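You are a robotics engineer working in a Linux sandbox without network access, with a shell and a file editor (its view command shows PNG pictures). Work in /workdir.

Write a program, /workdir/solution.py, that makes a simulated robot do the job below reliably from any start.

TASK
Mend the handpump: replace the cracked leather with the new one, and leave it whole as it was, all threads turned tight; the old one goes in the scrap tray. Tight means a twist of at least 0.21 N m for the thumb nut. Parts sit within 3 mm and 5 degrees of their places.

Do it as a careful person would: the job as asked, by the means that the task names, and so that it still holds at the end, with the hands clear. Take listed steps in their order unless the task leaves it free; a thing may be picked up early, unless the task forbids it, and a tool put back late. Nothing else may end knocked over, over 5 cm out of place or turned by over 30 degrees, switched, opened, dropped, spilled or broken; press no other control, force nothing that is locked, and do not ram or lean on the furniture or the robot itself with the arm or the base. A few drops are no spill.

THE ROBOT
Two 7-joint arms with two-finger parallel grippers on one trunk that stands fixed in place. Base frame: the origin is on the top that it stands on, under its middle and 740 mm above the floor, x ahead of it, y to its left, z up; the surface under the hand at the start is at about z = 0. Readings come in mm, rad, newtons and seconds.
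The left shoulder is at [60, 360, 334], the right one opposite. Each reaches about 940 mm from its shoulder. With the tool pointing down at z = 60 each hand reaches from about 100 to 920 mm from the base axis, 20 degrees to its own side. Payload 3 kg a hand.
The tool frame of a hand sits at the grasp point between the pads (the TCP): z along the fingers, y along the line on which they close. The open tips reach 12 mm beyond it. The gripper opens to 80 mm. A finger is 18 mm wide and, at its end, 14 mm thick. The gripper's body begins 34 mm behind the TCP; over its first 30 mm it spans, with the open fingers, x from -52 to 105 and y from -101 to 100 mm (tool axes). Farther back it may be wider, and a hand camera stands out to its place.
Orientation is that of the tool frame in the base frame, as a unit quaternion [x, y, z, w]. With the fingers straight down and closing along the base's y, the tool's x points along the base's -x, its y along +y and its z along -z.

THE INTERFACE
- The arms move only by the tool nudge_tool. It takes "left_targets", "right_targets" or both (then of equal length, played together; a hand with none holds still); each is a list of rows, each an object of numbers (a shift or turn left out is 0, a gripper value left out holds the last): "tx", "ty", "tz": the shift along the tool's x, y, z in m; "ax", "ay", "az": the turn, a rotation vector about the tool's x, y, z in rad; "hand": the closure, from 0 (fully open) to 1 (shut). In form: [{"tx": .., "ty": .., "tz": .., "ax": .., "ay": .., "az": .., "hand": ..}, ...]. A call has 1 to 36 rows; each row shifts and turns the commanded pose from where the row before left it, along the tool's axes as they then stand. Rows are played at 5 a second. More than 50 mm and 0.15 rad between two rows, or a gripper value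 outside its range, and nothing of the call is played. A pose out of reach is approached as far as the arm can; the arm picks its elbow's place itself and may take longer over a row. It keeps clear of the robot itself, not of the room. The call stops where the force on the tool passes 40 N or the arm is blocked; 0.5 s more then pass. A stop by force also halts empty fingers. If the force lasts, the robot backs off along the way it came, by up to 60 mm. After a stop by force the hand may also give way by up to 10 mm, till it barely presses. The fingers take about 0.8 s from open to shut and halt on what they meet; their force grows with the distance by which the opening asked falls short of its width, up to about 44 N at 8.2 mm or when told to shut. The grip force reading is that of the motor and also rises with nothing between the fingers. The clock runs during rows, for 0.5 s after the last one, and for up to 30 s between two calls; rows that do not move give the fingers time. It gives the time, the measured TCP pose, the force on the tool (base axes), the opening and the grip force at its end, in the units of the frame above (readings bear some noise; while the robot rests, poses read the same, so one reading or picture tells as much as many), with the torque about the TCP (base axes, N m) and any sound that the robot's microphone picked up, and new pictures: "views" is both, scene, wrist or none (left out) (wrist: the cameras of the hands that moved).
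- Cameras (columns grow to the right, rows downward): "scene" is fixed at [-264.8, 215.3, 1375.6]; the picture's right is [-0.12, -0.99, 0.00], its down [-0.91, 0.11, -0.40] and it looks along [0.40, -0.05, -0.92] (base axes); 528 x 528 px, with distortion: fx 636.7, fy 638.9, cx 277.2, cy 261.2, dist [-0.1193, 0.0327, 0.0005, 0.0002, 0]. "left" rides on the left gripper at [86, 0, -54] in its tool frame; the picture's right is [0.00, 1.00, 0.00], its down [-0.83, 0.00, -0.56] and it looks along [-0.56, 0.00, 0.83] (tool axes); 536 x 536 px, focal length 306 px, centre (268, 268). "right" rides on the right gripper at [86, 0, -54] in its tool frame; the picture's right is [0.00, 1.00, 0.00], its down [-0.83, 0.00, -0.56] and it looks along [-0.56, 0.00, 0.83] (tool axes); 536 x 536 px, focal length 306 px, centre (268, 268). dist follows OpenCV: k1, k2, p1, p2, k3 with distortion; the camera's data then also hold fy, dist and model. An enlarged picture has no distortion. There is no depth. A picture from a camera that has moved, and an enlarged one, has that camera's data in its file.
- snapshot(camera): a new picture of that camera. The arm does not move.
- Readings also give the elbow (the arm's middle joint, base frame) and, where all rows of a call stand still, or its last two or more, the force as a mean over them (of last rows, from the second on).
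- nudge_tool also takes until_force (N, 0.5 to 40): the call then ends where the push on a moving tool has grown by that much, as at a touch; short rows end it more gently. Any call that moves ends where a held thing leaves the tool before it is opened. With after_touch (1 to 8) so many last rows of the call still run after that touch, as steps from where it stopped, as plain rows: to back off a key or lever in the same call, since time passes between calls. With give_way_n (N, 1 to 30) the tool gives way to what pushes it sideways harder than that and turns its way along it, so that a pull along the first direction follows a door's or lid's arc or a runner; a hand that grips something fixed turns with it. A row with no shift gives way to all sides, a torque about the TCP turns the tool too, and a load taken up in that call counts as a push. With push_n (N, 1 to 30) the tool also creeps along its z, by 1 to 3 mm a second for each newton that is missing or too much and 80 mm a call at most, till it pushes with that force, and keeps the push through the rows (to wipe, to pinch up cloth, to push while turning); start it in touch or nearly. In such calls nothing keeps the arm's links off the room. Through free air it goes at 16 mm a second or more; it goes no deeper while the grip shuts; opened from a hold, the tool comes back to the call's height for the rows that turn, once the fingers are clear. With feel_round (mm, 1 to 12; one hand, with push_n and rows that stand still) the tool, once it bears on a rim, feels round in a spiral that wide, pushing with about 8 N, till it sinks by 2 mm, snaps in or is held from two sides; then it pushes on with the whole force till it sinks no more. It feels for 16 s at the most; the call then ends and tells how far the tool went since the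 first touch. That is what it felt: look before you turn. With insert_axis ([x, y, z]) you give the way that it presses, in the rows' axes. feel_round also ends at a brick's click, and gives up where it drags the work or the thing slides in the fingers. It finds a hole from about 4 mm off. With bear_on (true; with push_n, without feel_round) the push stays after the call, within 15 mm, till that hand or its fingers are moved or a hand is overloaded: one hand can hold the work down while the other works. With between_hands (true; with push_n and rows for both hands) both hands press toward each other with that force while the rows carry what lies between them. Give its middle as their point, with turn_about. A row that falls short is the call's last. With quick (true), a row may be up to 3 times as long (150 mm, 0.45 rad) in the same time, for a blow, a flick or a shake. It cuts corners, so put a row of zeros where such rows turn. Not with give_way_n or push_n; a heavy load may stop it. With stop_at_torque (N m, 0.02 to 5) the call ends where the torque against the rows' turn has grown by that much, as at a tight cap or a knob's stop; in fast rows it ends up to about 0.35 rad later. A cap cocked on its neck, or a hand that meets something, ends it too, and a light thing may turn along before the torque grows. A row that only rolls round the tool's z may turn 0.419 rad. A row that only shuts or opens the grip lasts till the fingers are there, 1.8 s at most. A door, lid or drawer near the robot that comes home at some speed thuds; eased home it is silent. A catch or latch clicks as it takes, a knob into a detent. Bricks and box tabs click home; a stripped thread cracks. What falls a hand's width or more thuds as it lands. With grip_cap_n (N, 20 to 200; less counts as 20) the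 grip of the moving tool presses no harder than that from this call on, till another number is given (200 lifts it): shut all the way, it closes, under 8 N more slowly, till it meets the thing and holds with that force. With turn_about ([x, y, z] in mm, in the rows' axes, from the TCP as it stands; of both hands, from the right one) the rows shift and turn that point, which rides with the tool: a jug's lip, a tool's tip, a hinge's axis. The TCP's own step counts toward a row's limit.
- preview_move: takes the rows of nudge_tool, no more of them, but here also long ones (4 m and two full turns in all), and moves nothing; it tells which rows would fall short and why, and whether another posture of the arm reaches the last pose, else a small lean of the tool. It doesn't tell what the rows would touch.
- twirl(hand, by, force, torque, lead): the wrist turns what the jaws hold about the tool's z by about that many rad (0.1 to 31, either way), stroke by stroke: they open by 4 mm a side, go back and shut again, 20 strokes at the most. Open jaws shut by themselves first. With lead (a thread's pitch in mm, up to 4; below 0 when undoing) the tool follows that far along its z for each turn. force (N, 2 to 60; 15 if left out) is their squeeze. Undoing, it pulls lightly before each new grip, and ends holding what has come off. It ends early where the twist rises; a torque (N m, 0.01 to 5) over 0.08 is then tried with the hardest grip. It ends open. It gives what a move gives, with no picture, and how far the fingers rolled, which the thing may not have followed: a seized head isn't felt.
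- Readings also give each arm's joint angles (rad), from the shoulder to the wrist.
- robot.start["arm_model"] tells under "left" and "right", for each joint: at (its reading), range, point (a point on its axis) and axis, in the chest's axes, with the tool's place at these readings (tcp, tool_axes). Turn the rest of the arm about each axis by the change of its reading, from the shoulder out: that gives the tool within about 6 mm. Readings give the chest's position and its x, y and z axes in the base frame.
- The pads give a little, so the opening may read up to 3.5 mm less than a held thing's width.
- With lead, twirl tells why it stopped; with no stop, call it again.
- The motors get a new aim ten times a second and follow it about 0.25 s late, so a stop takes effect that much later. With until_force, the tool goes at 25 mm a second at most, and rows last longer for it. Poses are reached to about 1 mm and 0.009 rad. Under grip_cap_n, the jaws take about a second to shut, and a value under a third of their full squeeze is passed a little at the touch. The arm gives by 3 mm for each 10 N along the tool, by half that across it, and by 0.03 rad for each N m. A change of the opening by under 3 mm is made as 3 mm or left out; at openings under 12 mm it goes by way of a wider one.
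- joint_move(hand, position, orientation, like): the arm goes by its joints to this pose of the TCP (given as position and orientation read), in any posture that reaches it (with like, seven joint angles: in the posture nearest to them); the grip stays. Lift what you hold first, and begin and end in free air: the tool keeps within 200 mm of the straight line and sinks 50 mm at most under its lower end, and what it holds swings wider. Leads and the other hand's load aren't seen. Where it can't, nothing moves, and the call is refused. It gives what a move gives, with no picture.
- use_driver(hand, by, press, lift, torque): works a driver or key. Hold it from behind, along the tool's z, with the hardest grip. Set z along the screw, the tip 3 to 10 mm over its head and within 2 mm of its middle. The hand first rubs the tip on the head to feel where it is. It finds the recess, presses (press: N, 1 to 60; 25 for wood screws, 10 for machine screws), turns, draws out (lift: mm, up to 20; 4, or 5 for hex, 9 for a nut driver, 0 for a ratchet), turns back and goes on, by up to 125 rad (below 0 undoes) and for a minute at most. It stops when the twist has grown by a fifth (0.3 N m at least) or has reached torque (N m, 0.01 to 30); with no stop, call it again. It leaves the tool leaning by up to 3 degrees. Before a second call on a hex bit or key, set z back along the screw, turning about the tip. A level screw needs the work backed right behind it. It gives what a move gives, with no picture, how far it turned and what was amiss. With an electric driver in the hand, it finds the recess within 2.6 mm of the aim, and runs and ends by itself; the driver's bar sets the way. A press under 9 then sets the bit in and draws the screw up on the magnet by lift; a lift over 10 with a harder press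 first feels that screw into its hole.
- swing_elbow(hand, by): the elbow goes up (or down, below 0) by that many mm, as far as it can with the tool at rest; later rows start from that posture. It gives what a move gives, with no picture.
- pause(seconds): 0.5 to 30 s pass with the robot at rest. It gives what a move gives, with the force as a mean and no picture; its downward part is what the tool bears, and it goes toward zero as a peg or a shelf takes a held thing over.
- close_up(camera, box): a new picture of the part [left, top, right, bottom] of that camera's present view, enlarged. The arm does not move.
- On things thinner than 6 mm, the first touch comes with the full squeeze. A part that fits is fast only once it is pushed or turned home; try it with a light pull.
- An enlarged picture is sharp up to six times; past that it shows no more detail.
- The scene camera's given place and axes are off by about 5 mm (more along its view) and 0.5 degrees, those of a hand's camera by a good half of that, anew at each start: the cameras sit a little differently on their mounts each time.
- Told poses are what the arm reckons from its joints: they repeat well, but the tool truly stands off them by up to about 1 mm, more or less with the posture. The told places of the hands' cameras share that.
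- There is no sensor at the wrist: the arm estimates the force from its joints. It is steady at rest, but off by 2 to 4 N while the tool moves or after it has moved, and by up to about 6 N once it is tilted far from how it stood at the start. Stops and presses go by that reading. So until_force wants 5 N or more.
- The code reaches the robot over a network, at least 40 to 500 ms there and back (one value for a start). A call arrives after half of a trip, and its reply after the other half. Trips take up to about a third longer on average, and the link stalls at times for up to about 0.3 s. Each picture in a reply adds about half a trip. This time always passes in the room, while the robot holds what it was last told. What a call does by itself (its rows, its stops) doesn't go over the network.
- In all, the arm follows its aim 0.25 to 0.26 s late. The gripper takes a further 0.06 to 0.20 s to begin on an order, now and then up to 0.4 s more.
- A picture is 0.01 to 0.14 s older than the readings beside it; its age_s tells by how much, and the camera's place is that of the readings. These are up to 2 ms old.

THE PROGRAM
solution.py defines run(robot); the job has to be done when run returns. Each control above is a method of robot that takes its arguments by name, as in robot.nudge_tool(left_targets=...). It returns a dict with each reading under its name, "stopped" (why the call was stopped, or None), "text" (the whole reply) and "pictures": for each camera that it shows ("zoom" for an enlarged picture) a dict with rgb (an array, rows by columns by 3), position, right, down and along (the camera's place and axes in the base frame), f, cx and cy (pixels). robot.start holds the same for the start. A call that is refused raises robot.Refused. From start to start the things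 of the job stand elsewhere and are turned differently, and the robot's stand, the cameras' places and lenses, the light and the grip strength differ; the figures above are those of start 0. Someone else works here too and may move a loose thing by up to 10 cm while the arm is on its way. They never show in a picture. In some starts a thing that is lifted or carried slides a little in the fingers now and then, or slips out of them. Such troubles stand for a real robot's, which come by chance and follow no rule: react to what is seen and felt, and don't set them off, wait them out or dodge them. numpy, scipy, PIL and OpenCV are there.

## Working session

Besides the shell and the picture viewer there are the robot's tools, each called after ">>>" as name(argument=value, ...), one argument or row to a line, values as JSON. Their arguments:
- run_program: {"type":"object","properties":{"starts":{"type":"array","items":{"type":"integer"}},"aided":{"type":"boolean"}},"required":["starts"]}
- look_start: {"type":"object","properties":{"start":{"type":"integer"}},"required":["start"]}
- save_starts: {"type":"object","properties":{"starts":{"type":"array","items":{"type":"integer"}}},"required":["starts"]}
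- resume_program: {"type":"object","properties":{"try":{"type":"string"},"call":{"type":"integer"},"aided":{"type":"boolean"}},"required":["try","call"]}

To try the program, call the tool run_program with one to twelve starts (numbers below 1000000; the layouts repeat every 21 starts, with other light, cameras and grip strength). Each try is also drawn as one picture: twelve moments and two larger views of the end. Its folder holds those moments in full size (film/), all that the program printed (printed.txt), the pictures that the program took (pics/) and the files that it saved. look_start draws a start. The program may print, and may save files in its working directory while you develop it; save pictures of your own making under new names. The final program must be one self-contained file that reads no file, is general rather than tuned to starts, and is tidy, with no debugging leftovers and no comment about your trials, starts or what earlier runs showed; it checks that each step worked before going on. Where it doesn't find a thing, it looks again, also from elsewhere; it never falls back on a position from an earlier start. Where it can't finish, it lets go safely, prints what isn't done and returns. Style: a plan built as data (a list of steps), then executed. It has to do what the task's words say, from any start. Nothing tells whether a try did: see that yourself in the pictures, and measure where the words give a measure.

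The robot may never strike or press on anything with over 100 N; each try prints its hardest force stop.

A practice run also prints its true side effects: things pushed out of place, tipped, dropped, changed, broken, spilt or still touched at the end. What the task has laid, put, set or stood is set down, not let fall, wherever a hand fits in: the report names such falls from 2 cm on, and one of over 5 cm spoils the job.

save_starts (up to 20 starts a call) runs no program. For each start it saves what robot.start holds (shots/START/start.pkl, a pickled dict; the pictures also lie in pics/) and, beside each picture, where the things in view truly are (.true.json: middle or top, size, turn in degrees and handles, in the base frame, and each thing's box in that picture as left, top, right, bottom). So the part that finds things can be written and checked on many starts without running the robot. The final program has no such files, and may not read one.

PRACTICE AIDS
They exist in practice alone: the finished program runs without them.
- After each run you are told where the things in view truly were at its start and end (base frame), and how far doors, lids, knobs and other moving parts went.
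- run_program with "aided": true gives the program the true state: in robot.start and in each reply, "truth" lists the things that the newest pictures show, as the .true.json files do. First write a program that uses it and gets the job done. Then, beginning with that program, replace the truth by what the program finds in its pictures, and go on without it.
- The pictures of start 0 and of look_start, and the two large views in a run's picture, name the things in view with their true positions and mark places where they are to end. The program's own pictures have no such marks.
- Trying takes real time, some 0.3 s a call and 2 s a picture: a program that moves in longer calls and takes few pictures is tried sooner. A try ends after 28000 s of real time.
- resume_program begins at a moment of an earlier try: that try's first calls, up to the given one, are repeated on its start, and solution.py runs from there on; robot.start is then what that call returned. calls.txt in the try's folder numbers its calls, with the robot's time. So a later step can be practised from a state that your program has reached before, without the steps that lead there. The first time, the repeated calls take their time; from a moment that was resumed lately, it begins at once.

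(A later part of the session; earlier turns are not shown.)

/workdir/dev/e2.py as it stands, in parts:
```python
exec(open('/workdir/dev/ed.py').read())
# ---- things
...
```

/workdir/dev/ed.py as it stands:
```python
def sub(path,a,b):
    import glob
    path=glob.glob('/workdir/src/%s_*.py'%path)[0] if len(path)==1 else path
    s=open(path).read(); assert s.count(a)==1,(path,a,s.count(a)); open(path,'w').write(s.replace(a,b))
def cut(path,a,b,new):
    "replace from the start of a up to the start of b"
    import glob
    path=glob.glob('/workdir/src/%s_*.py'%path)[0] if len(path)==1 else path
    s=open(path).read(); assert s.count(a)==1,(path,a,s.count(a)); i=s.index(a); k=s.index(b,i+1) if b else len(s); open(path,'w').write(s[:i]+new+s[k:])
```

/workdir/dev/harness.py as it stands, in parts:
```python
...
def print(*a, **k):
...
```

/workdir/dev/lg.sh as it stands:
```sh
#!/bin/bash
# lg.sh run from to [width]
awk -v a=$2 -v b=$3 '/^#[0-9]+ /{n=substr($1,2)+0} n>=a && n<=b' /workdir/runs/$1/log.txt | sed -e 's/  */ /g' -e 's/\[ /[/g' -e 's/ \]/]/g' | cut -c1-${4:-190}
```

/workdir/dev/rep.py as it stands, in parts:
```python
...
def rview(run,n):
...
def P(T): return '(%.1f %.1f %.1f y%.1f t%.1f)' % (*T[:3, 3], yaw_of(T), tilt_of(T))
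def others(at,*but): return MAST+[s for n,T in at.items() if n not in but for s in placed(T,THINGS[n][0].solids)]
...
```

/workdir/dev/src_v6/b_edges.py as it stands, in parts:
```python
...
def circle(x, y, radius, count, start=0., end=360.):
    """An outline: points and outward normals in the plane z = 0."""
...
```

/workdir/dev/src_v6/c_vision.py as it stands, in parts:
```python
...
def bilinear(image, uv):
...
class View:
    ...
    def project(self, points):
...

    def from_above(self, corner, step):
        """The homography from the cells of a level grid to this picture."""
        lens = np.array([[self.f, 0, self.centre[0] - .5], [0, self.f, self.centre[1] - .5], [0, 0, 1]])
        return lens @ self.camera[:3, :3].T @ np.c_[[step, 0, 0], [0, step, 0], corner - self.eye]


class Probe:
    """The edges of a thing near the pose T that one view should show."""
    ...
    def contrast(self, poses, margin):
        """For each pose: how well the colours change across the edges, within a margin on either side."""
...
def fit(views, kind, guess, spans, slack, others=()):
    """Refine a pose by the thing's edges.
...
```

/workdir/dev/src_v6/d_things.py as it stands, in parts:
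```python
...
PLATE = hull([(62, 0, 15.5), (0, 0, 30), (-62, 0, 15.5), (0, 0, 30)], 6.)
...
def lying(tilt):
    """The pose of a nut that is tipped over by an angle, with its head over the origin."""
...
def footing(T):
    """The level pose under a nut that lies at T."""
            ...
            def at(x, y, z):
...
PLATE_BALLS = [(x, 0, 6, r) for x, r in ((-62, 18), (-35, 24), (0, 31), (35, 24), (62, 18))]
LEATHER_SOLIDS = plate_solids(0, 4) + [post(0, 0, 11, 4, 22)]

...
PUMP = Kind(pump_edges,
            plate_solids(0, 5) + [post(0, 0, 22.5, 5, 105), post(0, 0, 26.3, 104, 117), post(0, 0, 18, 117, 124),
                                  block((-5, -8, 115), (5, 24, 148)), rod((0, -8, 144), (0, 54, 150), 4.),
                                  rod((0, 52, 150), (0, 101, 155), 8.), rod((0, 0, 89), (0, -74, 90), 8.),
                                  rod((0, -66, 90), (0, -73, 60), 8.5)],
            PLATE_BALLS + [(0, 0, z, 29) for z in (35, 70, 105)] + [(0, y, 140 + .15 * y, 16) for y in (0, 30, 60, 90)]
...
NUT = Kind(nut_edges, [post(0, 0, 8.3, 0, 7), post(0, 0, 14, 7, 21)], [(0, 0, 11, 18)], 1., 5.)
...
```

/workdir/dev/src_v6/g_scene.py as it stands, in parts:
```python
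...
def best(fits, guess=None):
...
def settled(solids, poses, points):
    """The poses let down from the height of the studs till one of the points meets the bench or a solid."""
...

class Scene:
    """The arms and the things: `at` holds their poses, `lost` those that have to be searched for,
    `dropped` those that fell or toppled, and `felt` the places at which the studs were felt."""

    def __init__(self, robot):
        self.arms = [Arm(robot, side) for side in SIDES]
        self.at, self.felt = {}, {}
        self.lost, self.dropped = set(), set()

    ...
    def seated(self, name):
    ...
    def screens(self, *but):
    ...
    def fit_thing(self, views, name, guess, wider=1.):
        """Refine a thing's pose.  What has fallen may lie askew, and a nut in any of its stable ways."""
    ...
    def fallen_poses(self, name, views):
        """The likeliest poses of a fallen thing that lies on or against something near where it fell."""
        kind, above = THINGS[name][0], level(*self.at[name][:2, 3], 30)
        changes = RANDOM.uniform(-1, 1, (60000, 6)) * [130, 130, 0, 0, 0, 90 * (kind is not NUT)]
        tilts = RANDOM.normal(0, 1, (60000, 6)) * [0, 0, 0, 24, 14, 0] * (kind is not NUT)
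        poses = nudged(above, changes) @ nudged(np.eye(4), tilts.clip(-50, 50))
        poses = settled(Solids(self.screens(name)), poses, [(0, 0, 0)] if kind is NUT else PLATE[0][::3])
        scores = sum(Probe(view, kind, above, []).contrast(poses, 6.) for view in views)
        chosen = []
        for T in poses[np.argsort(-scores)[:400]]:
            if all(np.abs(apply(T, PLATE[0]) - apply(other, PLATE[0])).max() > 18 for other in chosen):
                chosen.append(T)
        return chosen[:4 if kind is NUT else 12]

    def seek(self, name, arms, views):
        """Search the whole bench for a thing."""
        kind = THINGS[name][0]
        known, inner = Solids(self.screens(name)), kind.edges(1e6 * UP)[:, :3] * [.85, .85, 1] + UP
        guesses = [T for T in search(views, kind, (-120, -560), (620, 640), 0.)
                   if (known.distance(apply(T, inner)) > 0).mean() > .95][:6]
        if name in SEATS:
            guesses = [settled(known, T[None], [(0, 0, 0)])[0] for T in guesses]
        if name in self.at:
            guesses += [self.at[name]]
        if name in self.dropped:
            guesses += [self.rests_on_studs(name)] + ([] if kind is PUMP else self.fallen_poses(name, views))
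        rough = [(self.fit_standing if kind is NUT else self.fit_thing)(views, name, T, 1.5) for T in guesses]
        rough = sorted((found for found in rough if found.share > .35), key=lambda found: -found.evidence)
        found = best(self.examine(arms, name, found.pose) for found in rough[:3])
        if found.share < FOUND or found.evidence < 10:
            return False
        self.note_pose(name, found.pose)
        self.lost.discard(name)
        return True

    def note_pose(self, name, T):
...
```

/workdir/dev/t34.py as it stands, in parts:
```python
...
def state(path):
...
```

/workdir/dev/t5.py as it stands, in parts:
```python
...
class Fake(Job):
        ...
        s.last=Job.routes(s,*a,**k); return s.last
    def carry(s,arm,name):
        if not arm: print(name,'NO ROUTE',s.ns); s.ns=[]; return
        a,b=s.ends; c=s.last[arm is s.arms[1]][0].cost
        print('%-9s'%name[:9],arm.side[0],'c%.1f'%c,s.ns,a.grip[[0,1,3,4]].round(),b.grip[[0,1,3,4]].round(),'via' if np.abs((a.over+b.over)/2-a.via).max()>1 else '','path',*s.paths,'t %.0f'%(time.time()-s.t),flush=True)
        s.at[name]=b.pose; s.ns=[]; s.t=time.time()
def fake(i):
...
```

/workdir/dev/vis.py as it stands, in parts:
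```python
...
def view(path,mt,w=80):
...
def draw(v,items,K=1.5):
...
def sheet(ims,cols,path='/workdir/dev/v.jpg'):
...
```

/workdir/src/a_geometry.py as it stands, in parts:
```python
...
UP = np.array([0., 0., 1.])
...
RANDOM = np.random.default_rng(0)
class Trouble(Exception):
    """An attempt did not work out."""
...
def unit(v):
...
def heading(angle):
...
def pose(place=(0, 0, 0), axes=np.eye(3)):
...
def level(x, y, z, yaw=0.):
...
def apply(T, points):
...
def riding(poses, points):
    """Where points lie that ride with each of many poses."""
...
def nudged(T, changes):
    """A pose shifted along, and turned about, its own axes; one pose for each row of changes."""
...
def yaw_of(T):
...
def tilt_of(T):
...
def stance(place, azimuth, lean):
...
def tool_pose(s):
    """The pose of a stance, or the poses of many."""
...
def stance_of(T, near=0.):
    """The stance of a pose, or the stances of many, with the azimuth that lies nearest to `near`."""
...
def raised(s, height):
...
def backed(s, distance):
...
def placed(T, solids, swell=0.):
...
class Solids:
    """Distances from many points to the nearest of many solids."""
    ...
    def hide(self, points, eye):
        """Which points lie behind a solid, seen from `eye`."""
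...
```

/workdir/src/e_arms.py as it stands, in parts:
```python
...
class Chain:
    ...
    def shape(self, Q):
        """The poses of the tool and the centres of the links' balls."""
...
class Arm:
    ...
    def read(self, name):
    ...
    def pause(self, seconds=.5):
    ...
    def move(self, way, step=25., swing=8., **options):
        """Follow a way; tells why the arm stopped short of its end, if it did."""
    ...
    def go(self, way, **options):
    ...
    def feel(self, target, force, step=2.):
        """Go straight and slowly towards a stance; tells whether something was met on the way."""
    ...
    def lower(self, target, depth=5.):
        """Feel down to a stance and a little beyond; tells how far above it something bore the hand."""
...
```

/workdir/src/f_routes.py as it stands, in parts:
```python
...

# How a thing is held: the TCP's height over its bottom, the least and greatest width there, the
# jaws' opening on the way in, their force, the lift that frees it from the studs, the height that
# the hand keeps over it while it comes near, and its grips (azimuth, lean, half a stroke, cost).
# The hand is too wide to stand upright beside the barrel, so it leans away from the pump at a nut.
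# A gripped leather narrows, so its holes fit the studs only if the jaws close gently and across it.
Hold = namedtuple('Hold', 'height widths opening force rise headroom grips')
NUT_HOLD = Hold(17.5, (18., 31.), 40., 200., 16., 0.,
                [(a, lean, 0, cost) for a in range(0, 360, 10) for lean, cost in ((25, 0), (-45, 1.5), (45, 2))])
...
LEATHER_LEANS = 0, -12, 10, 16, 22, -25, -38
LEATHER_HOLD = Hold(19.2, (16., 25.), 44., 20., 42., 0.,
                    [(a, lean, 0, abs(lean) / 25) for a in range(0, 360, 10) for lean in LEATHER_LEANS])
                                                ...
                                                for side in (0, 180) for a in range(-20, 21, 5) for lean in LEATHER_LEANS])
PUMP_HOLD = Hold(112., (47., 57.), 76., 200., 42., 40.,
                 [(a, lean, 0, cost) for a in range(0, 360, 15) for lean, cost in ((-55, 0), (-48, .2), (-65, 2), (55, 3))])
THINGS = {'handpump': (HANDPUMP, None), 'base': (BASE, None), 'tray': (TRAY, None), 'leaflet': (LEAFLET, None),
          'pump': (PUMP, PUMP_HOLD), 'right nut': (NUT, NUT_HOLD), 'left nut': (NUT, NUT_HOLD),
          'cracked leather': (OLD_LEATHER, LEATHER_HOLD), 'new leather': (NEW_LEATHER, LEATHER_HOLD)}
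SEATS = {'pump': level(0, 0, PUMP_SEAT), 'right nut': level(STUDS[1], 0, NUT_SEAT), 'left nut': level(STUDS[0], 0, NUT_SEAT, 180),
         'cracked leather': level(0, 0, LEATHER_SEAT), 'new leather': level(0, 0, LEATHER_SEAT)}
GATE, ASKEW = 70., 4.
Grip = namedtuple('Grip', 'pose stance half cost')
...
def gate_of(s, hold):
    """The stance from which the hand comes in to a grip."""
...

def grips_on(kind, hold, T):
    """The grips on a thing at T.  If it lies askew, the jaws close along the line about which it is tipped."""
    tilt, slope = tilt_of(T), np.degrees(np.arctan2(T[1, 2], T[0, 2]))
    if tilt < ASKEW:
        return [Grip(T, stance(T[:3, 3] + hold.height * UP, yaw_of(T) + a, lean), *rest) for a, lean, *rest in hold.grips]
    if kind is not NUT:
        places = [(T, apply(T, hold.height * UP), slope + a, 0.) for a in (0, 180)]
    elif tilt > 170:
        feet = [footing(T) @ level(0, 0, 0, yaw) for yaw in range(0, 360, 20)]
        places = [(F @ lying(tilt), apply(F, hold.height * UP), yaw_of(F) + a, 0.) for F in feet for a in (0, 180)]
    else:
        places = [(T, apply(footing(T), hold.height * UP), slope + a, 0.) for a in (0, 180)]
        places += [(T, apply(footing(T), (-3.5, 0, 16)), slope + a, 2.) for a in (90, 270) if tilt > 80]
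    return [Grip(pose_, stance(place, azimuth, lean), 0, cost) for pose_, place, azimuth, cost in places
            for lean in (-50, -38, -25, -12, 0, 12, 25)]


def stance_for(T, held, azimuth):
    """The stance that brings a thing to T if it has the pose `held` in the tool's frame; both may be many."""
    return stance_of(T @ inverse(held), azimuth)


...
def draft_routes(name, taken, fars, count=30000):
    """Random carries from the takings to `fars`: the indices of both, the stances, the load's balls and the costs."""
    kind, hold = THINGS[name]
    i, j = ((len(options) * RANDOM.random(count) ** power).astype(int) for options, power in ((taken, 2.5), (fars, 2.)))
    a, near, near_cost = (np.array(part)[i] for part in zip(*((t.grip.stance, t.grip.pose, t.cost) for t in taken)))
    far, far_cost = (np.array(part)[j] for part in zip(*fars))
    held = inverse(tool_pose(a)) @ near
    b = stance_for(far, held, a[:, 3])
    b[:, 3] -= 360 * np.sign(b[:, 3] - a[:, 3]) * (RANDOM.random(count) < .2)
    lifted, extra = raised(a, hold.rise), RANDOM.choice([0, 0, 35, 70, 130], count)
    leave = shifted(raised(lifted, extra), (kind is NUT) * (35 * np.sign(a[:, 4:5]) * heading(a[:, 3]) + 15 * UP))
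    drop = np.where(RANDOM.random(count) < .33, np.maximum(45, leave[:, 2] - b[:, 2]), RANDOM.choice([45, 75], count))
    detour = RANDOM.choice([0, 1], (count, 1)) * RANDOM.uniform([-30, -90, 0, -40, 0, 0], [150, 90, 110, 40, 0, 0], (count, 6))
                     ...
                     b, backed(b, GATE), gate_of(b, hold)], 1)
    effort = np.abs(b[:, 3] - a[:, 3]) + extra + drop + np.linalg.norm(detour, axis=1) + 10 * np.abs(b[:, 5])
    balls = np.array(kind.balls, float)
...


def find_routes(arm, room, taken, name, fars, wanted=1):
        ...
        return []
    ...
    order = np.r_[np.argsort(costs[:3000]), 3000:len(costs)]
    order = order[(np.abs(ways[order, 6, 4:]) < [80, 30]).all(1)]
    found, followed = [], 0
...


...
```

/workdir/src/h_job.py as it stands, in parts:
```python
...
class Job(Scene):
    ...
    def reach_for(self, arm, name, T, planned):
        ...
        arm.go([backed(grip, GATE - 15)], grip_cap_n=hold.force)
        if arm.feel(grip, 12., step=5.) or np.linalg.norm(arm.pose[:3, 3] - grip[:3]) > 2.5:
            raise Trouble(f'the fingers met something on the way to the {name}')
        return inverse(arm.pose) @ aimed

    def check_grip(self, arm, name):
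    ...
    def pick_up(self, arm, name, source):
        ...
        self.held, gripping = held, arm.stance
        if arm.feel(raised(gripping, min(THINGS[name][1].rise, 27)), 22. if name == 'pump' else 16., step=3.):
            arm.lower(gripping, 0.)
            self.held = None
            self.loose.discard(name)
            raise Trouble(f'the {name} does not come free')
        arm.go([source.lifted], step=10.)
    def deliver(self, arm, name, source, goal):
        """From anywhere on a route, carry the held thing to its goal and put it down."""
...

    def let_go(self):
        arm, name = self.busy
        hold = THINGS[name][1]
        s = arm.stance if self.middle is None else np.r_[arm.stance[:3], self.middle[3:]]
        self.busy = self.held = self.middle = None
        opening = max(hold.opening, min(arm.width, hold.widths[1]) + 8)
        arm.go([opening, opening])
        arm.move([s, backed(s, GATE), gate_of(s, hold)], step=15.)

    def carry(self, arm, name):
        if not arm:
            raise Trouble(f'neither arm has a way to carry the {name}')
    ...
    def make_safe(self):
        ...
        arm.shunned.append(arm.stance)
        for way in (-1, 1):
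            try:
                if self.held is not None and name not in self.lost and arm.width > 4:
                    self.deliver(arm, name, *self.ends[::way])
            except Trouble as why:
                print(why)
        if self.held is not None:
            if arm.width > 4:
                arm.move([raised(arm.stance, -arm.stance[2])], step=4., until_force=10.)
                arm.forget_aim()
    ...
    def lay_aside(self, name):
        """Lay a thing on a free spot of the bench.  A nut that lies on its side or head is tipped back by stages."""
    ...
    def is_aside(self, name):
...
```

```bash
cd /workdir; sh dev/lg.sh 032_start67 383 395 260 | head -30; sh dev/lg.sh 032_start67 415 425 260 | head -30;  sh dev/lg.sh 032_start60 244 252 260
```

```text
#383 close l tNone 
 > examine . pump (302.4 -90.1 -0.0 y-89.4 t0.0) 1.4 -> (300.8 -89.5 -0.0 y-89.5 t0.0) share 0.88 n 117 [0.1s]
#384 nudge l t804.3 r3 [301.4 -134.9 143.4 90.32 -55.16] e[0.34 -0.35 -0.18] lag-0.13 F[-0.8 -0.1 -3.7] Tz-0.36 w75.5 g0 
#385 nudge l t807.0 r11 [301.2 -89.8 112.4 90.32 -55.16] e[0.4 -0.3 0.36] lag-0.13 F[0.6 0.3 -3.] Tz-0.24 w75.5 g0 
 > reach_for left pump (302.4 -90.1 -0.0 y-89.4 t0.0) [302.37 -90.07 112. 90.62 -55.] -> (-92.1 -0.6 64.4 y179.8 t124.8) [0.2s]
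#386 nudge l t808.9 r2 [300.8 -89.7 112.1 90.32 -54.98] e[-0. -0.2 0.06] lag-0.13 F[-0.3 0. -3.] Tz-0.25 w51.7 g40 
#387 nudge l t811.1 r9 [300.7 -89.2 137.6 90.09 -55.45] e[-0.1 0.32 -1.43] lag-0.37 F[-1.5 0.7 9.3] Tz-0.50 w16.7 g40 ['stopped in row 8 (left hand): the force on the tool changed by as much as was asked; the commanded pose now li']
#388 nudge l t812.3 r13 [301.4 -89.3 137.6 90.06 -55.56] e[0.65 0.23 25.63] lag-0.40 F[-0.3 0.8 -6.6] Tz-0.50 w16.7 g40 ['stopped in row 3 (left hand): the force on the tool changed by as much as was asked; the commanded pose now li']
#389 nudge l t813.6 r13 [301. -89.1 137.7 90.56 -55.38] e[0.25 0.43 25.73] lag0.10 F[-0.1 0. -7.6] Tz-0.38 w16.7 g40 ['stopped in row 4 (left hand): the force on the tool changed by as much as was asked; the commanded pose now li']
 PRINT put the pump back: the pump does not come free
#390 nudge l t815.0 r2 [301.5 -89.1 137. 90.47 -54.65] e[0.75 0.43 -0.7] lag0.02 F[0. 0.4 -7.3] Tz-0.35 w76.5 g0 
#391 nudge l t817.4 r9 [301.4 -146.6 217. 90.48 -54.98] e[0.19 0.21 -0.86] lag0.02 F[-0.4 1. -10.] Tz-0.42 w76.5 g0 
#392 joint l t819.0 r0 [355.1 -16.6 347. 114.31 -47.09] F[-0.5 -1.7 -10.1] Tz-0.52 w76.5 g0 
#393 joint l t820.6 r0 [339.4 123.9 433.3 143.21 -36.12] F[0. -2.5 -8.1] Tz-0.40 w76.5 g1 
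#394 joint l t822.2 r0 [296.8 301.5 472. -179.8 -31.19] F[-1.2 -1. -6.] Tz-0.16 w76.8 g1 
#395 joint r t823.9 r0 [301.2 -278.5 489.1 -177.61 -25.59] F[0.1 0.9 0.5] Tz0.09 w43.9 g0 
#415 joint r t837.9 r0 [299.2 -360.3 681. 180. -3.67] F[-0.8 1.9 0.2] Tz-0.10 w43.9 g0 
#416 nudge r t842.4 r1 [299.6 -360. 680.9 -179.89 -3.9] e[-0.27 0.25 -0.53] lag0.12 F[-0.4 1.2 0.6] Tz-0.03 w75.8 g0 
#417 joint r t843.9 r0 [409.2 -247.8 534.7 -155.79 -24.64] F[0.4 -0.5 1.4] Tz0.03 w75.8 g0 
#418 joint r t845.3 r0 [408.5 -123.4 359.9 -122.79 -44.91] F[-0.1 0.7 -0.6] Tz0.01 w75.8 g0 
#419 joint r t846.9 r0 [300.5 -32.3 191.5 -89.75 -55.2] F[1.7 -0.4 1.1] Tz-0.18 w75.8 g0 
#420 previ r tNone ['every row is in reach']
 > arrive right pump [0.49 0.41 0.68 2.06 -0.52 1.74 -0.14] [0.75 0.56 0.75 1.67 -0.36 2.04 0.07] . -> True [0.1s]
 > start_route pump (185.7 30.2 74.0 y-90.3 t0.0) . -> right [3.5s]
#421 close r tNone brass p[303 402 616] y98 t26 
 > examine . pump (300.8 -89.5 -0.0 y-89.5 t0.0) 1.4 -> (300.6 -93.1 -0.0 y-98.5 t0.0) share 0.01 n 1 [0.1s]
 !! reach_for right pump (300.8 -89.5 -0.0 y-89.5 t0.0) [300.75 -89.53 112. -89.55 -55.] -> the pump is not where it was
 PRINT put the pump back: the pump is not where it was
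=== step 9 () after call 421
#422 joint r t849.0 r0 [355.9 -196.7 342.2 -140.73 -45.75] F[-0.1 0.4 0.6] Tz-0.10 w75.8 g0 
#423 joint r t850.8 r0 [297.5 -302.2 472.7 179.86 -30.95] F[-1.2 2.1 0.5] Tz-0.02 w75.8 g0 
#424 joint l t852.6 r0 [297.5 301.7 470.8 -179.62 -31.05] F[-1.4 -0.1 -3.8] Tz-0.04 w76.8 g1 
#425 snaps l tNone brass p[300 344 389] y89 t34 
#244 nudge l t586.7 r11 [185.8 29.8 186.2 90.11 -54.98] e[0.31 -0.2 0.2] lag0.10 F[1. -4.8 0.3] Tz0.02 w76.3 g0 
 > reach_for left pump (186.2 30.1 74.0 y-90.0 t0.0) [186.19 30.05 186. 90.01 -55.] -> (-91.7 -0.2 64.6 y-179.8 t125.0) [0.1s]
#245 nudge l t588.4 r2 [185.5 30. 186.3 90.11 -54.98] e[0.01 0. 0.3] lag0.10 F[1.3 -4.7 -0.9] Tz-0.03 w51.8 g41 
#246 nudge l t590.8 r9 [185.8 30.4 213. 90.11 -54.98] e[0.31 0.28 -0.02] lag0.10 F[0.5 -1.6 -8.8] Tz-0.23 w51.8 g41 
#247 nudge l t591.7 r2 [186.3 30.6 228.4 90.07 -54.91] e[0.11 0.53 0.46] lag0.07 F[0.1 -3.6 -7.] Tz-0.13 w51.8 g41 
#248 nudge l t594.2 r31 [220.2 -104.2 232.6 134.65 -54.87] e[-79.74 315.82 87.6] lag-105.36 F[1.5 -1.3 -1.4] Tz0.00 w30.4 g0 ['stopped in row 11 (left hand): the held thing left the tool; the commanded pose is now the measured one']
 !! deliver left pump End[186.19 30.05 186. 90.01 -55.] End[300. -420. 112. 240. -55.] -> the left arm stopped: stopped in row 11 (left hand): the held thing left the tool; the commanded pose is now the measured one
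 PRINT lift off the pump: the left arm stopped: stopped in row 11 (left hand): the held thing left the tool; the commanded pose is now the measured one
#249 nudge l t596.8 r10 [186.9 30.5 228. 90.07 -55.09] e[0.76 0.42 0.03] lag0.07 F[-0.7 -3.1 -0.3] Tz-0.16 w0.0 g31 
 !! deliver left pump End[300. -420. 112. 240. -55.] End[186.19 30.05 186. 90.01 -55.] -> the jaws do not hold the pump
 PRINT the jaws do not hold the pump
#250 nudge l t598.5 r2 [186.8 30.4 227.8 89.96 -55.02] e[0.66 0.32 -0.17] lag-0.04 F[-0.8 -2.7 0.] Tz-0.13 w76.0 g0 
#251 nudge l t600.9 r9 [186.6 -27.1 308. 89.96 -55.02] e[0.45 0.19 -0.18] lag-0.04 F[1.1 -4.3 -2.4] Tz-0.10 w76.0 g0 
=== step 6 () after call 251
#252 joint l t603.2 r0 [313. 142.9 398.7 137.14 -42.26] F[1. -4.8 -4.4] Tz-0.39 w76.0 g0 
```

```bash
cd /workdir; cat > /tmp/e1.py <<'EOF'
exec(open('dev/ed.py').read())
sub('h','''        if arm.feel(grip, 12., step=5.) or np.linalg.norm(arm.pose[:3, 3] - grip[:3]) > 2.5:
            raise Trouble(f'the fingers met something on the way to the {name}')
''','''        why = arm.move([grip], step=5., until_force=12.)
        if why not in (None, 'out of reach') or np.linalg.norm(arm.pose[:3, 3] - grip[:3]) > hold.tolerance:
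            raise Trouble(f'the fingers do not get round the {name}')
''')
sub('h','''step=3.):
            arm.lower(gripping, 0.)
''','''step=3.):
            arm.pause(1.)
            self.check_grip(arm, name)
            arm.lower(gripping, 0.)
''')
cut('h','    def let_go(self):','    def carry(','''    def let_go(self):
        """Open and draw back; from a thing that has slipped, level at first, so as not to hook it."""
        arm, name = self.busy
        hold = THINGS[name][1]
        s = arm.stance if self.middle is None else np.r_[arm.stance[:3], self.middle[3:]]
        self.busy = self.held = self.middle = None
        opening = max(hold.opening, min(arm.width, hold.widths[1]) + 8)
        arm.go([opening, opening])
        arm.move([s, raised(backed(s, 30), -22. * (name in self.lost)), backed(s, GATE), gate_of(s, hold)], step=15.)

''')
cut('h','        for way in (-1, 1):','        if self.held is not None:\n            if arm.width > 4','''        for way in (-1, 1):
            try:
                if self.held is not None:
                    arm.pause(1.5)
                    self.check_grip(arm, name)
                    self.deliver(arm, name, *self.ends[::way])
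            except Trouble as why:
                print(why)
''')
sub('f','''# How a thing is held: the TCP's height over its bottom, the least and greatest width there, the
# jaws' opening on the way in, their force, the lift that frees it from the studs, the height that
# the hand keeps over it while it comes near, and its grips (azimuth, lean, half a stroke, cost).
''','''# How a thing is held: the TCP's height over its bottom, how far off that may be, the least and greatest
# width there, the jaws' opening on the way in, their force, the lift that frees it from the studs, the
# height that the hand keeps over it while it comes near, and its grips (azimuth, lean, half a stroke, cost).
''')
sub('f',"'height widths opening","'height tolerance widths opening")
sub('f','Hold(17.5, (18., 31.)','Hold(17.5, 3., (18., 33.)')
sub('f','Hold(19.2, (16., 25.)','Hold(19.2, 5., (16., 25.)')
sub('f','Hold(112., (47., 57.)','Hold(112., 4., (41., 57.)')
EOF
python3 /tmp/e1.py
cat > dev/t47.py <<'EOF'
exec(open('/workdir/dev/rep.py').read())
BRASS_POINTS = np.array([(x, y, 3) for x, y in ((70,0),(-70,0),(50,10),(50,-10),(-50,10),(-50,-10),(30,17),(30,-17),(-30,17),(-30,-17),(0,25),(0,-25))]
    + [(*(16 * heading(a))[:2], z) for z in (25, 55, 85) for a in range(0, 360, 90)]
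    + [(*(21 * heading(a))[:2], 111) for a in range(0, 360, 60)]
    + [(0, -38, 89), (0, -52, 89), (0, -66, 89), (0, -72, 68)], float)
def brass(view):
    b = view.channels[..., 2] - .8 * np.maximum(view.channels[..., 1] - .06, 0)
    return np.clip((b - np.median(b)) / .12, 0, 1).astype(np.float32)
def toppled(at, views, n=100000):
    known = Solids(others(at, 'pump'))
    maps = []
    for v in views:
        m = brass(v)
        rows, cols = np.nonzero(m > .2)
        rays = unit(np.c_[(np.c_[cols, rows] + .5 - v.centre) / v.f, np.ones(len(rows))] @ v.camera[:3, :3].T)
        ground = v.eye + rays * ((1 - v.eye[2]) / np.minimum(rays[:, 2], -.2))[:, None]
        hidden = Solids(placed(np.eye(4), others(at, 'pump'), 4.)).hide(ground, v.eye)
        m[rows[hidden], cols[hidden]] *= .5
        maps.append(m)
    def score(poses, blur):
        spots = riding(poses, BRASS_POINTS)
        return sum(np.concatenate([bilinear(cv2.GaussianBlur(m, (0, 0), blur), v.project(part)).mean(1) for part in np.array_split(spots, 1 + len(spots) // 20000)]) for v, m in zip(views, maps))
    poses = np.tile(np.eye(4), (n, 1, 1))
    poses[:, :3, :3] = Rotation.from_euler('ZXZ', RANDOM.uniform([0, 0, 0], [360, 100, 360], (n, 3)), degrees=True).as_matrix()
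    poses[:, :2, 3] = at['pump'][:2, 3] + RANDOM.normal(0, 90, (n, 2))
    poses = settled(known, poses, np.array(PUMP.balls)[:, :3])
    poses[:, 2, 3] += 8
    poses = poses[np.argsort(-score(poses, 6.))[:300]]
    for size in np.geomspace(12, 1.5, 14):
        trials = poses[:, None] @ nudged(np.eye(4), RANDOM.normal(0, size, (300 * 40, 6)) * [1, 1, 1, .7, .7, 1.5] * (np.arange(300 * 40) % 40 > 0)[:, None]).reshape(300, 40, 4, 4)
        s = score(trials.reshape(-1, 4, 4), max(size / 2, 1.)).reshape(300, 40)
        poses = trials[np.arange(300), s.argmax(1)]
    order = np.argsort(-s.max(1))
    return poses[order], s.max(1)[order], maps
if __name__ == '__main__':
  ims=[]
  for run,ns in (('dev/keep/032/032_start60',(256,257)),('dev/keep/032/032_start67',(562,563))):
    views=[rview(run,n) for n in ns]; at=dict(views[0].d['at'])
    tr=[t for v in views for t in v.d['truth'] if t['name']=='brass pump'][0]; print(tr['centre'],tr['yaw'],tr['tilt'],P(at['pump']))
    t=time.time(); poses,s,maps=toppled(at,views); print(time.time()-t)
    chosen=[]
    for T,sc in zip(poses,s):
        if all(np.abs(apply(T,BRASS_POINTS)-apply(o,BRASS_POINTS)).max()>20 for o in chosen) and len(chosen)<10:
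            chosen.append(T); f=fit(views,PUMP,T,(7,7,7,8,8,12),(6,6,6,8,8,10),others(at,'pump'))
            print('%.2f'%sc,P(T),apply(T,(0,11,82)),'->',P(f.pose),apply(f.pose,(0,11,82)),'%.2f'%f.share,f.evidence)
            if len(chosen)==1 or f.evidence>bestf.evidence: bestf=f
    for v in views: ims.append(draw(v,[(PUMP,bestf.pose,others(at,'pump'))])[90:600,90:690])
  sheet(ims,2)
EOF
OMP_NUM_THREADS=1 python3 dev/t47.py
```

```text
[249.0, -61.0, 88.0] -70.0 41 (186.9 30.5 0.0 y-90.0 t0.0)
2.9391167163848877
1.22 (291.6 -40.0 13.8 y-70.3 t37.9) [255.61 -61.43  85.21] -> (288.5 -34.0 17.6 y-70.0 t41.3) [250.55 -60.46  86.21] 0.86 227
1.19 (292.2 -40.7 14.8 y109.9 t41.5) [235.7  -67.55  68.95] -> (288.4 -33.7 17.1 y110.0 t40.9) [234.88 -64.4   72.17] 0.73 152
1.18 (291.3 -41.2 19.7 y-73.0 t30.1) [259.77 -44.87  96.1 ] -> (288.7 -36.9 19.4 y-70.8 t40.0) [249.68 -58.19  89.14] 0.75 168
1.17 (290.1 -33.2 1.4 y-72.8 t20.4) [274.41 -43.08  82.02] -> (289.2 -32.3 9.1 y-71.4 t30.3) [261.41 -48.15  85.45] 0.56 42
1.17 (285.6 -31.0 18.9 y-67.8 t22.1) [275.56 -51.36  98.45] -> (287.1 -34.0 16.9 y-69.1 t31.0) [264.08 -58.63  92.43] 0.58 51
1.17 (291.7 -28.8 -6.4 y-74.1 t15.1) [289.38 -43.47  75.01] -> (289.1 -30.9 2.5 y-70.6 t23.9) [268.34 -41.26  81.91] 0.49 -6
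1.16 (291.7 -35.6 20.1 y106.3 t48.6) [232.79 -69.94  66.91] -> (288.4 -33.6 17.2 y110.0 t40.6) [235.08 -64.21  72.61] 0.74 158
1.15 (293.8 -29.8 -8.0 y105.4 t21.5) [255.94 -43.6   64.3 ] -> (289.4 -28.4 0.8 y109.6 t28.6) [246.72 -51.75  67.65] 0.49 -5
1.15 (293.4 -18.4 -28.9 y-71.7 t14.3) [289.8  -30.06  52.91] -> (287.0 -21.9 -28.2 y-66.1 t8.5) [285.3  -20.73  54.47] 0.38 -76
1.14 (273.8 11.4 -24.6 y26.9 t31.1) [274.44 -22.5   50.91] -> (274.6 3.3 -21.2 y26.7 t36.9) [284.05 -36.33  50.81] 0.24 -127
[294.0, 266.0, 81.0] 61.0 55 (300.8 -89.5 -0.0 y-89.5 t0.0)
2.661396026611328
1.36 (228.3 283.4 8.0 y-119.9 t51.0) [294.65 260.32  51.66] -> (236.0 285.7 13.8 y-119.7 t55.0) [303.47 257.04  52.21] 0.60 66
1.31 (307.8 248.5 69.1 y126.6 t124.4) [263.93 300.17  21.64] -> (307.2 251.6 66.8 y134.4 t125.9) [256.68 294.48  17.29] 0.35 -80
1.31 (272.5 242.1 79.7 y156.4 t136.4) [260.68 303.05  24.99] -> (276.0 250.9 76.7 y158.1 t138.9) [253.19 304.92  18.31] 0.26 -127
1.31 (293.2 258.6 66.5 y147.2 t130.9) [258.16 312.32  14.22] -> (290.3 259.2 77.4 y142.1 t138.4) [254.38 301.63  16.15] 0.37 -72
1.31 (302.6 245.5 87.2 y-134.4 t132.1) [250.15 288.98  40.25] -> (314.9 246.8 88.7 y-132.6 t128.3) [255.41 285.24  46.01] 0.32 -104
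1.28 (266.0 256.5 61.2 y166.9 t132.8) [259.88 322.97  12.32] -> (276.6 265.0 60.7 y156.3 t138.1) [263.86 324.     4.07] 0.23 -141
1.21 (224.8 295.7 0.2 y141.6 t46.1) [272.98 262.18  58.51] -> (226.6 288.3 6.5 y152.5 t52.4) [283.67 256.51  57.19] 0.26 -147
1.21 (293.7 236.8 91.2 y31.3 t134.7) [260.71 275.27  25.83] -> (299.5 242.6 90.6 y37.3 t134.1) [259.88 275.53  25.83] 0.34 -85
1.18 (209.8 266.1 23.4 y82.7 t69.0) [281.95 280.96  61.12] -> (219.9 267.9 18.0 y74.1 t72.4) [295.69 270.28  51.17] 0.33 -101
1.15 (294.8 239.8 -46.7 y-52.2 t37.7) [268.8  283.23  18.72] -> (295.8 247.2 -51.8 y-40.9 t38.0) [262.58 286.12  13.23] 0.28 -97
```

View /workdir/dev/v.jpg

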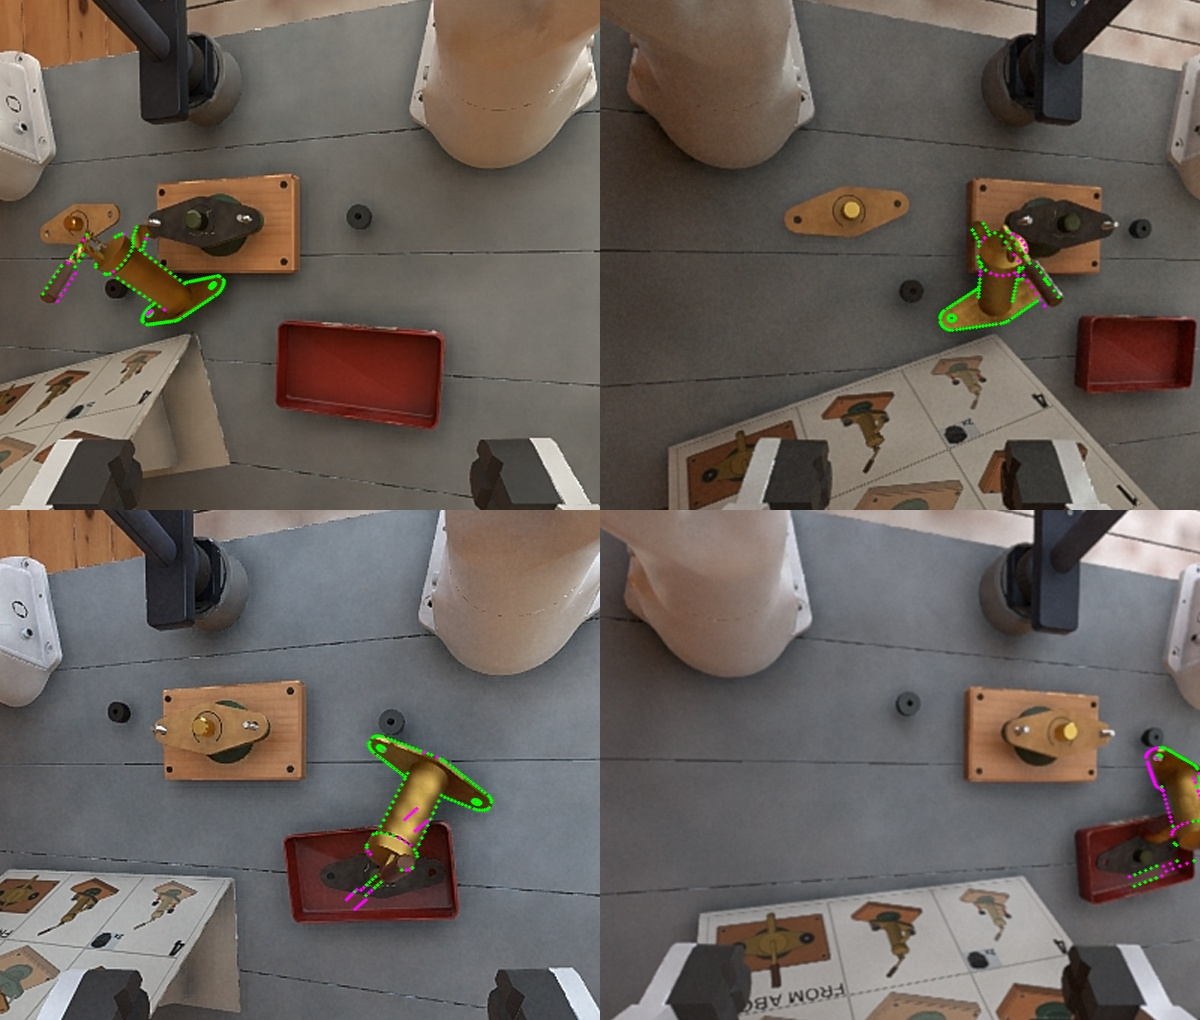

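```bash
cd /workdir; cat > /tmp/e1.py <<'EOF'
exec(open('dev/ed.py').read())
sub('c','''    def from_above(self''','''    def rays(self, uv):
        return unit(np.c_[(uv - self.centre) / self.f, np.ones(len(uv))] @ self.camera[:3, :3].T)

    def brass(self, solids):
        """For each pixel, from 0 to 1, how much it looks like brass; those that show the solids count half."""
        yellow = self.channels[..., 2] - .8 * np.maximum(self.channels[..., 1] - .06, 0)
        brass = np.clip((yellow - np.median(yellow)) / .12, 0, 1).astype(np.float32)
        rows, columns = np.nonzero(brass > .2)
        rays = self.rays(np.c_[columns, rows] + .5)
        known = Solids(solids).hide(self.eye + rays * (self.eye[2] - 1) / np.maximum(-rays[:, 2:], .2), self.eye)
        brass[rows[known], columns[known]] /= 2
        return brass

    def from_above(self''')
sub('d','''LEATHER_SOLIDS = plate''','''PUMP_BRASS = np.concatenate([PLATE[0][::5] * .85 + 3 * UP, circle(0, 0, 21, 6)[0] + 111 * UP, [(0, y, 89) for y in (-38, -52, -66)],
                             *[circle(0, 0, 16, 4)[0] + z * UP for z in (25, 55, 85)]])
LEATHER_SOLIDS = plate''')
cut('g','''        scores = sum(Probe(view, kind, above''','''    def seek(''','''        scores = sum(Probe(view, kind, above, []).contrast(poses, 6.) for view in views)
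        return distinct(poses[np.argsort(-scores)[:400]], PLATE[0], 4 if kind is NUT else 12)

    def toppled_poses(self, views):
        """The poses in which the pump covers most of the brass in the views, each also turned by half."""
        maps = [view.brass(placed(np.eye(4), self.screens('pump'), 4.)) for view in views]

        def cover(poses, blur):
            spots = riding(poses, PUMP_BRASS)
            return sum(bilinear(cv2.GaussianBlur(brass, (0, 0), blur), view.project(spots)).mean(1)
                       for view, brass in zip(views, maps)) + np.minimum(spots[..., 2].min(1), 0) / 50
        poses = []
        for view, brass in 2 * list(zip(views, maps)):
            odds = cv2.blur(brass, (9, 9)).ravel().astype(float).clip(.01) ** 4
            rays = view.rays(np.c_[np.divmod(RANDOM.choice(len(odds), 30000, p=odds / odds.sum()), brass.shape[1])[::-1]])
            batch = np.tile(np.eye(4), (30000, 1, 1))
            batch[:, :3, :3] = Rotation.from_euler('ZXZ', RANDOM.random((30000, 3)) * [360, 100, 360], degrees=True).as_matrix()
            batch[:, :3, 3] = view.eye + rays * (view.eye[2] - RANDOM.uniform(25, 150, (30000, 1))) / np.maximum(-rays[:, 2:], .2)
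            batch = batch @ level(0, 0, -60)
            poses.append(batch[np.argsort(-cover(batch, 6.))[:80]])
        poses = np.concatenate(poses)
        for size in np.geomspace(12, 1.5, 14):
            trials = poses[:, None] @ nudged(np.eye(4), np.r_[np.zeros((1, 6)), RANDOM.normal(0, size, (39, 6))])
            scores = cover(trials.reshape(-1, 4, 4), max(size / 2, 1.)).reshape(-1, 40)
            poses = trials[np.arange(len(poses)), scores.argmax(1)]
        return [T @ level(0, 0, 0, yaw) for T in distinct(poses[np.argsort(-scores.max(1))], PUMP_BRASS, 8) for yaw in (0, 180)]

''')
sub('g','''class Scene:''','''def distinct(poses, points, count):
    """The first few poses that put the points in clearly different places."""
    chosen = []
    for T in poses:
        if len(chosen) < count and all(np.abs(apply(T - other, points)).max() > 18 for other in chosen):
            chosen.append(T)
    return chosen


class Scene:''')
sub('g','''([] if kind is PUMP else self.fallen_poses(name, views))''','''(self.toppled_poses(views) if kind is PUMP else self.fallen_poses(name, views))''')
sub('g','''        rough = sorted((found for found in rough if found.share > .35), key=lambda found: -found.evidence)
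''','''        taken = [self.at[other][:3, 3] for other in SEATS if other in self.at.keys() - self.lost - {name} and not self.seated(other)]
        rough = sorted((found for found in rough if all(np.linalg.norm(found.pose[:3, 3] - place) > 22 for place in taken)
                        and found.share > .35), key=lambda found: -found.evidence)
''')
EOF
python3 /tmp/e1.py
cat > dev/t47.py <<'EOF'
__name__='x'; exec(open('/workdir/dev/t34.py').read())
ims=[]
for run,ns in (('dev/keep/032/032_start60',(256,257)),('dev/keep/032/032_start67',(562,563))):
    views=[rview(run,n) for n in ns]; j=fake(0); j.at=dict(views[0].d['at'])
    tr=[t for v in views for t in v.d['truth'] if t['name']=='brass pump'][0]; print(tr['centre'],tr['yaw'],tr['tilt'])
    for rep in range(3):
        t=time.time(); poses=j.toppled_poses(views); t1=time.time()-t
        fs=[j.fit_thing(views,'pump',T,1.5) for T in poses]; o=sorted(range(len(fs)),key=lambda i:-fs[i].evidence)
        print('%.1f %.1f'%(t1,time.time()-t),[(i,P(fs[i].pose),round(fs[i].share,2),fs[i].evidence) for i in o[:3]],apply(fs[o[0]].pose,(0,11,82)))
    for v in views: ims.append(draw(v,[(PUMP,fs[o[0]].pose,j.screens('pump'))])[90:600,90:690])
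sheet(ims,2)
EOF
OMP_NUM_THREADS=1 python3 dev/t47.py
```

```text
[249.0, -61.0, 88.0] -70.0 41
1.6 17.9 [(2, '(288.4 -34.0 17.6 y-70.0 t41.4)', 0.87, 232), (8, '(288.4 -34.2 17.9 y-70.1 t40.7)', 0.86, 230), (1, '(288.4 -34.1 17.6 y-70.1 t41.3)', 0.87, 229)] [250.43 -60.45  86.1 ]
1.7 17.8 [(1, '(288.5 -34.0 17.6 y-70.0 t41.3)', 0.87, 229), (2, '(288.5 -34.0 17.6 y-70.0 t41.3)', 0.87, 229), (4, '(288.4 -34.1 17.6 y-70.1 t41.2)', 0.87, 229)] [250.56 -60.46  86.2 ]
1.7 18.4 [(13, '(288.4 -33.9 17.7 y-70.0 t41.3)', 0.87, 230), (1, '(288.5 -34.0 17.6 y-70.0 t41.3)', 0.87, 229), (8, '(288.4 -34.3 17.8 y-70.1 t40.7)', 0.87, 229)] [250.55 -60.42  86.29]
[294.0, 266.0, 81.0] 61.0 55
2.2 18.8 [(2, '(235.8 286.0 21.8 y60.2 t55.3)', 0.81, 193), (15, '(235.7 286.0 21.9 y60.1 t55.5)', 0.8, 190), (1, '(235.8 286.0 21.8 y60.1 t55.4)', 0.8, 189)] [294.33 267.24  77.11]
2.3 19.0 [(2, '(235.8 286.0 21.9 y60.1 t55.4)', 0.81, 194), (5, '(235.8 286.0 21.8 y60.2 t55.4)', 0.81, 193), (8, '(235.7 286.0 21.8 y60.1 t55.4)', 0.81, 193)] [294.4  267.19  77.08]
2.1 18.6 [(1, '(235.8 286.1 21.7 y60.2 t55.3)', 0.81, 194), (5, '(235.8 286.0 21.8 y60.1 t55.3)', 0.8, 190), (8, '(235.8 286.1 21.7 y60.2 t55.3)', 0.8, 190)] [294.36 267.26  77.08]
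```

```bash
cd /workdir; cat > /tmp/e1.py <<'EOF'
exec(open('dev/ed.py').read())
cut('f','def grips_on(','def stance_for(','''def grips_on_fallen_nut(T):
    """Jaws that close along the line about which the nut is tipped can tip it back; others can only shift it."""
    foot, height = footing(T), NUT_HOLD.height
    if tilt_of(T) > 170:
        places = [(foot @ level(0, 0, 0, yaw), (0, 0, height), a, 0.) for yaw in range(0, 360, 20) for a in (0, 180)]
    else:
        places = [(foot, (0, 0, height), a, 3. * (a % 180 > 0)) for a in range(0, 360, 15)]
        places += [(foot, (-3.5, 0, 16), a, 2.) for a in (90, 270) if tilt_of(T) > 80]
    return [Grip(F @ lying(tilt_of(T)), stance(apply(F, place), yaw_of(F) + a, lean), 0, cost)
            for F, place, a, cost in places for lean in (-50, -38, -25, -12, 0, 12, 25)]


def grips_on_toppled_pump(T):
    """Grips on the cap and on the barrel; those cost more in which the pump's weight would swing it."""
    tools = [T @ tool_pose(stance(z * UP, a, lean)) for z in (65, 112) for a in range(0, 360, 15) for lean in (-50, -65, -78)]
    return [Grip(T, stance_of(tool), 0, abs(np.cross(apply(T, 60 * UP) - tool[:3, 3], UP) @ tool[:3, 1]) / 15) for tool in tools]


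def grips_on(kind, hold, T):
    if tilt_of(T) > ASKEW and (kind is NUT or kind is PUMP):
        return grips_on_fallen_nut(T) if kind is NUT else grips_on_toppled_pump(T)
    return [Grip(T, stance_of(T @ tool_pose(stance(hold.height * UP, a, lean))), *rest) for a, lean, *rest in hold.grips]


''')
sub('f','< [80, 30])','< [80, 8])')
sub('f',' + 10 * np.abs(b[:, 5])','')
EOF
python3 /tmp/e1.py
cat > dev/t48.py <<'EOF'
__name__='x'; exec(open('/workdir/dev/t34.py').read())
def show(j,name):
    j.ns=[]; j.t=time.time(); T=j.at[name]; print(name,P(T))
    for k in range(3):
        if j.is_aside(name): break
        j.lay_aside(name)
        if hasattr(j,'ends'): print('    ',j.ends[0].grip,j.ends[1].grip,P(j.at[name]))
        if tilt_of(j.at[name])<30: break
j=state('dev/keep/032/032_start63/state_5_249.pkl'); show(j,'left nut')
for run,n,T in (('60',256,None),('67',562,None)):
    run='dev/keep/032/032_start'+run
    views=[rview(run,n),rview(run,n+1)]; j=state(sorted(glob.glob(run+'/state_*'))[-1]); j.at=dict(views[0].d['at']); j.lost=set()
    j.at['pump']=best(j.fit_thing(views,'pump',T,1.5) for T in j.toppled_poses(views)[:6]).pose
    show(j,'pump')
EOF
OMP_NUM_THREADS=1 python3 dev/t48.py
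```

```text
left nut (225.0 217.1 14.0 y-25.0 t90.0)
left nut  r c11.7 [0, 33] [214. 208.  71.  12.] [360. 240.  60.  12.]  path 3 4 t 1
     [214.46 207.79  17.5   71.42  12.     0.  ] [360.  240.   17.5  60.   12.   -0. ] (372.1 247.0 14.0 y30.0 t90.0)
left nut  r c7.0 [266, 303] [ 360.  240. -150.    0.] [ 390.  240. -150.   -0.]  path 3 3 t 4
     [ 360.   240.    17.5 -150.     0.     0. ] [ 390.   240.    17.5 -150.    -0.     0. ] (402.1 247.0 14.0 y30.0 t90.0)
left nut  r c7.0 [342, 305] [390. 240.  30.  12.] [420. 270.  60.  12.]  path 4 4 t 5
     [390.  240.   17.5  30.   12.    0. ] [420.  270.   17.5  60.   12.    0. ] (427.0 282.1 14.0 y60.0 t90.0)
pump (288.4 -33.9 17.7 y-70.1 t41.3)
pump NO ROUTE [0, 0, 0, 0, 0, 0, 0, 0, 0, 0, 0, 0]
pump NO ROUTE [0, 0, 0, 0, 0, 0, 0, 0, 0, 0, 0, 0]
pump NO ROUTE [0, 0, 0, 0, 0, 0, 0, 0, 0, 0, 0, 0]
pump (235.8 286.0 21.8 y60.1 t55.4)
pump      l c5.1 [33, 10] [322. 254.  43. -28.] [ 270. -240.  -90.  -50.]  path 3 3 t 2
     [322.01 253.53  85.45  42.63 -28.29 -52.31] [ 270. -240.  112.  -90.  -50.   -0.] (270.0 -240.0 0.0 y-90.0 t0.0)
```

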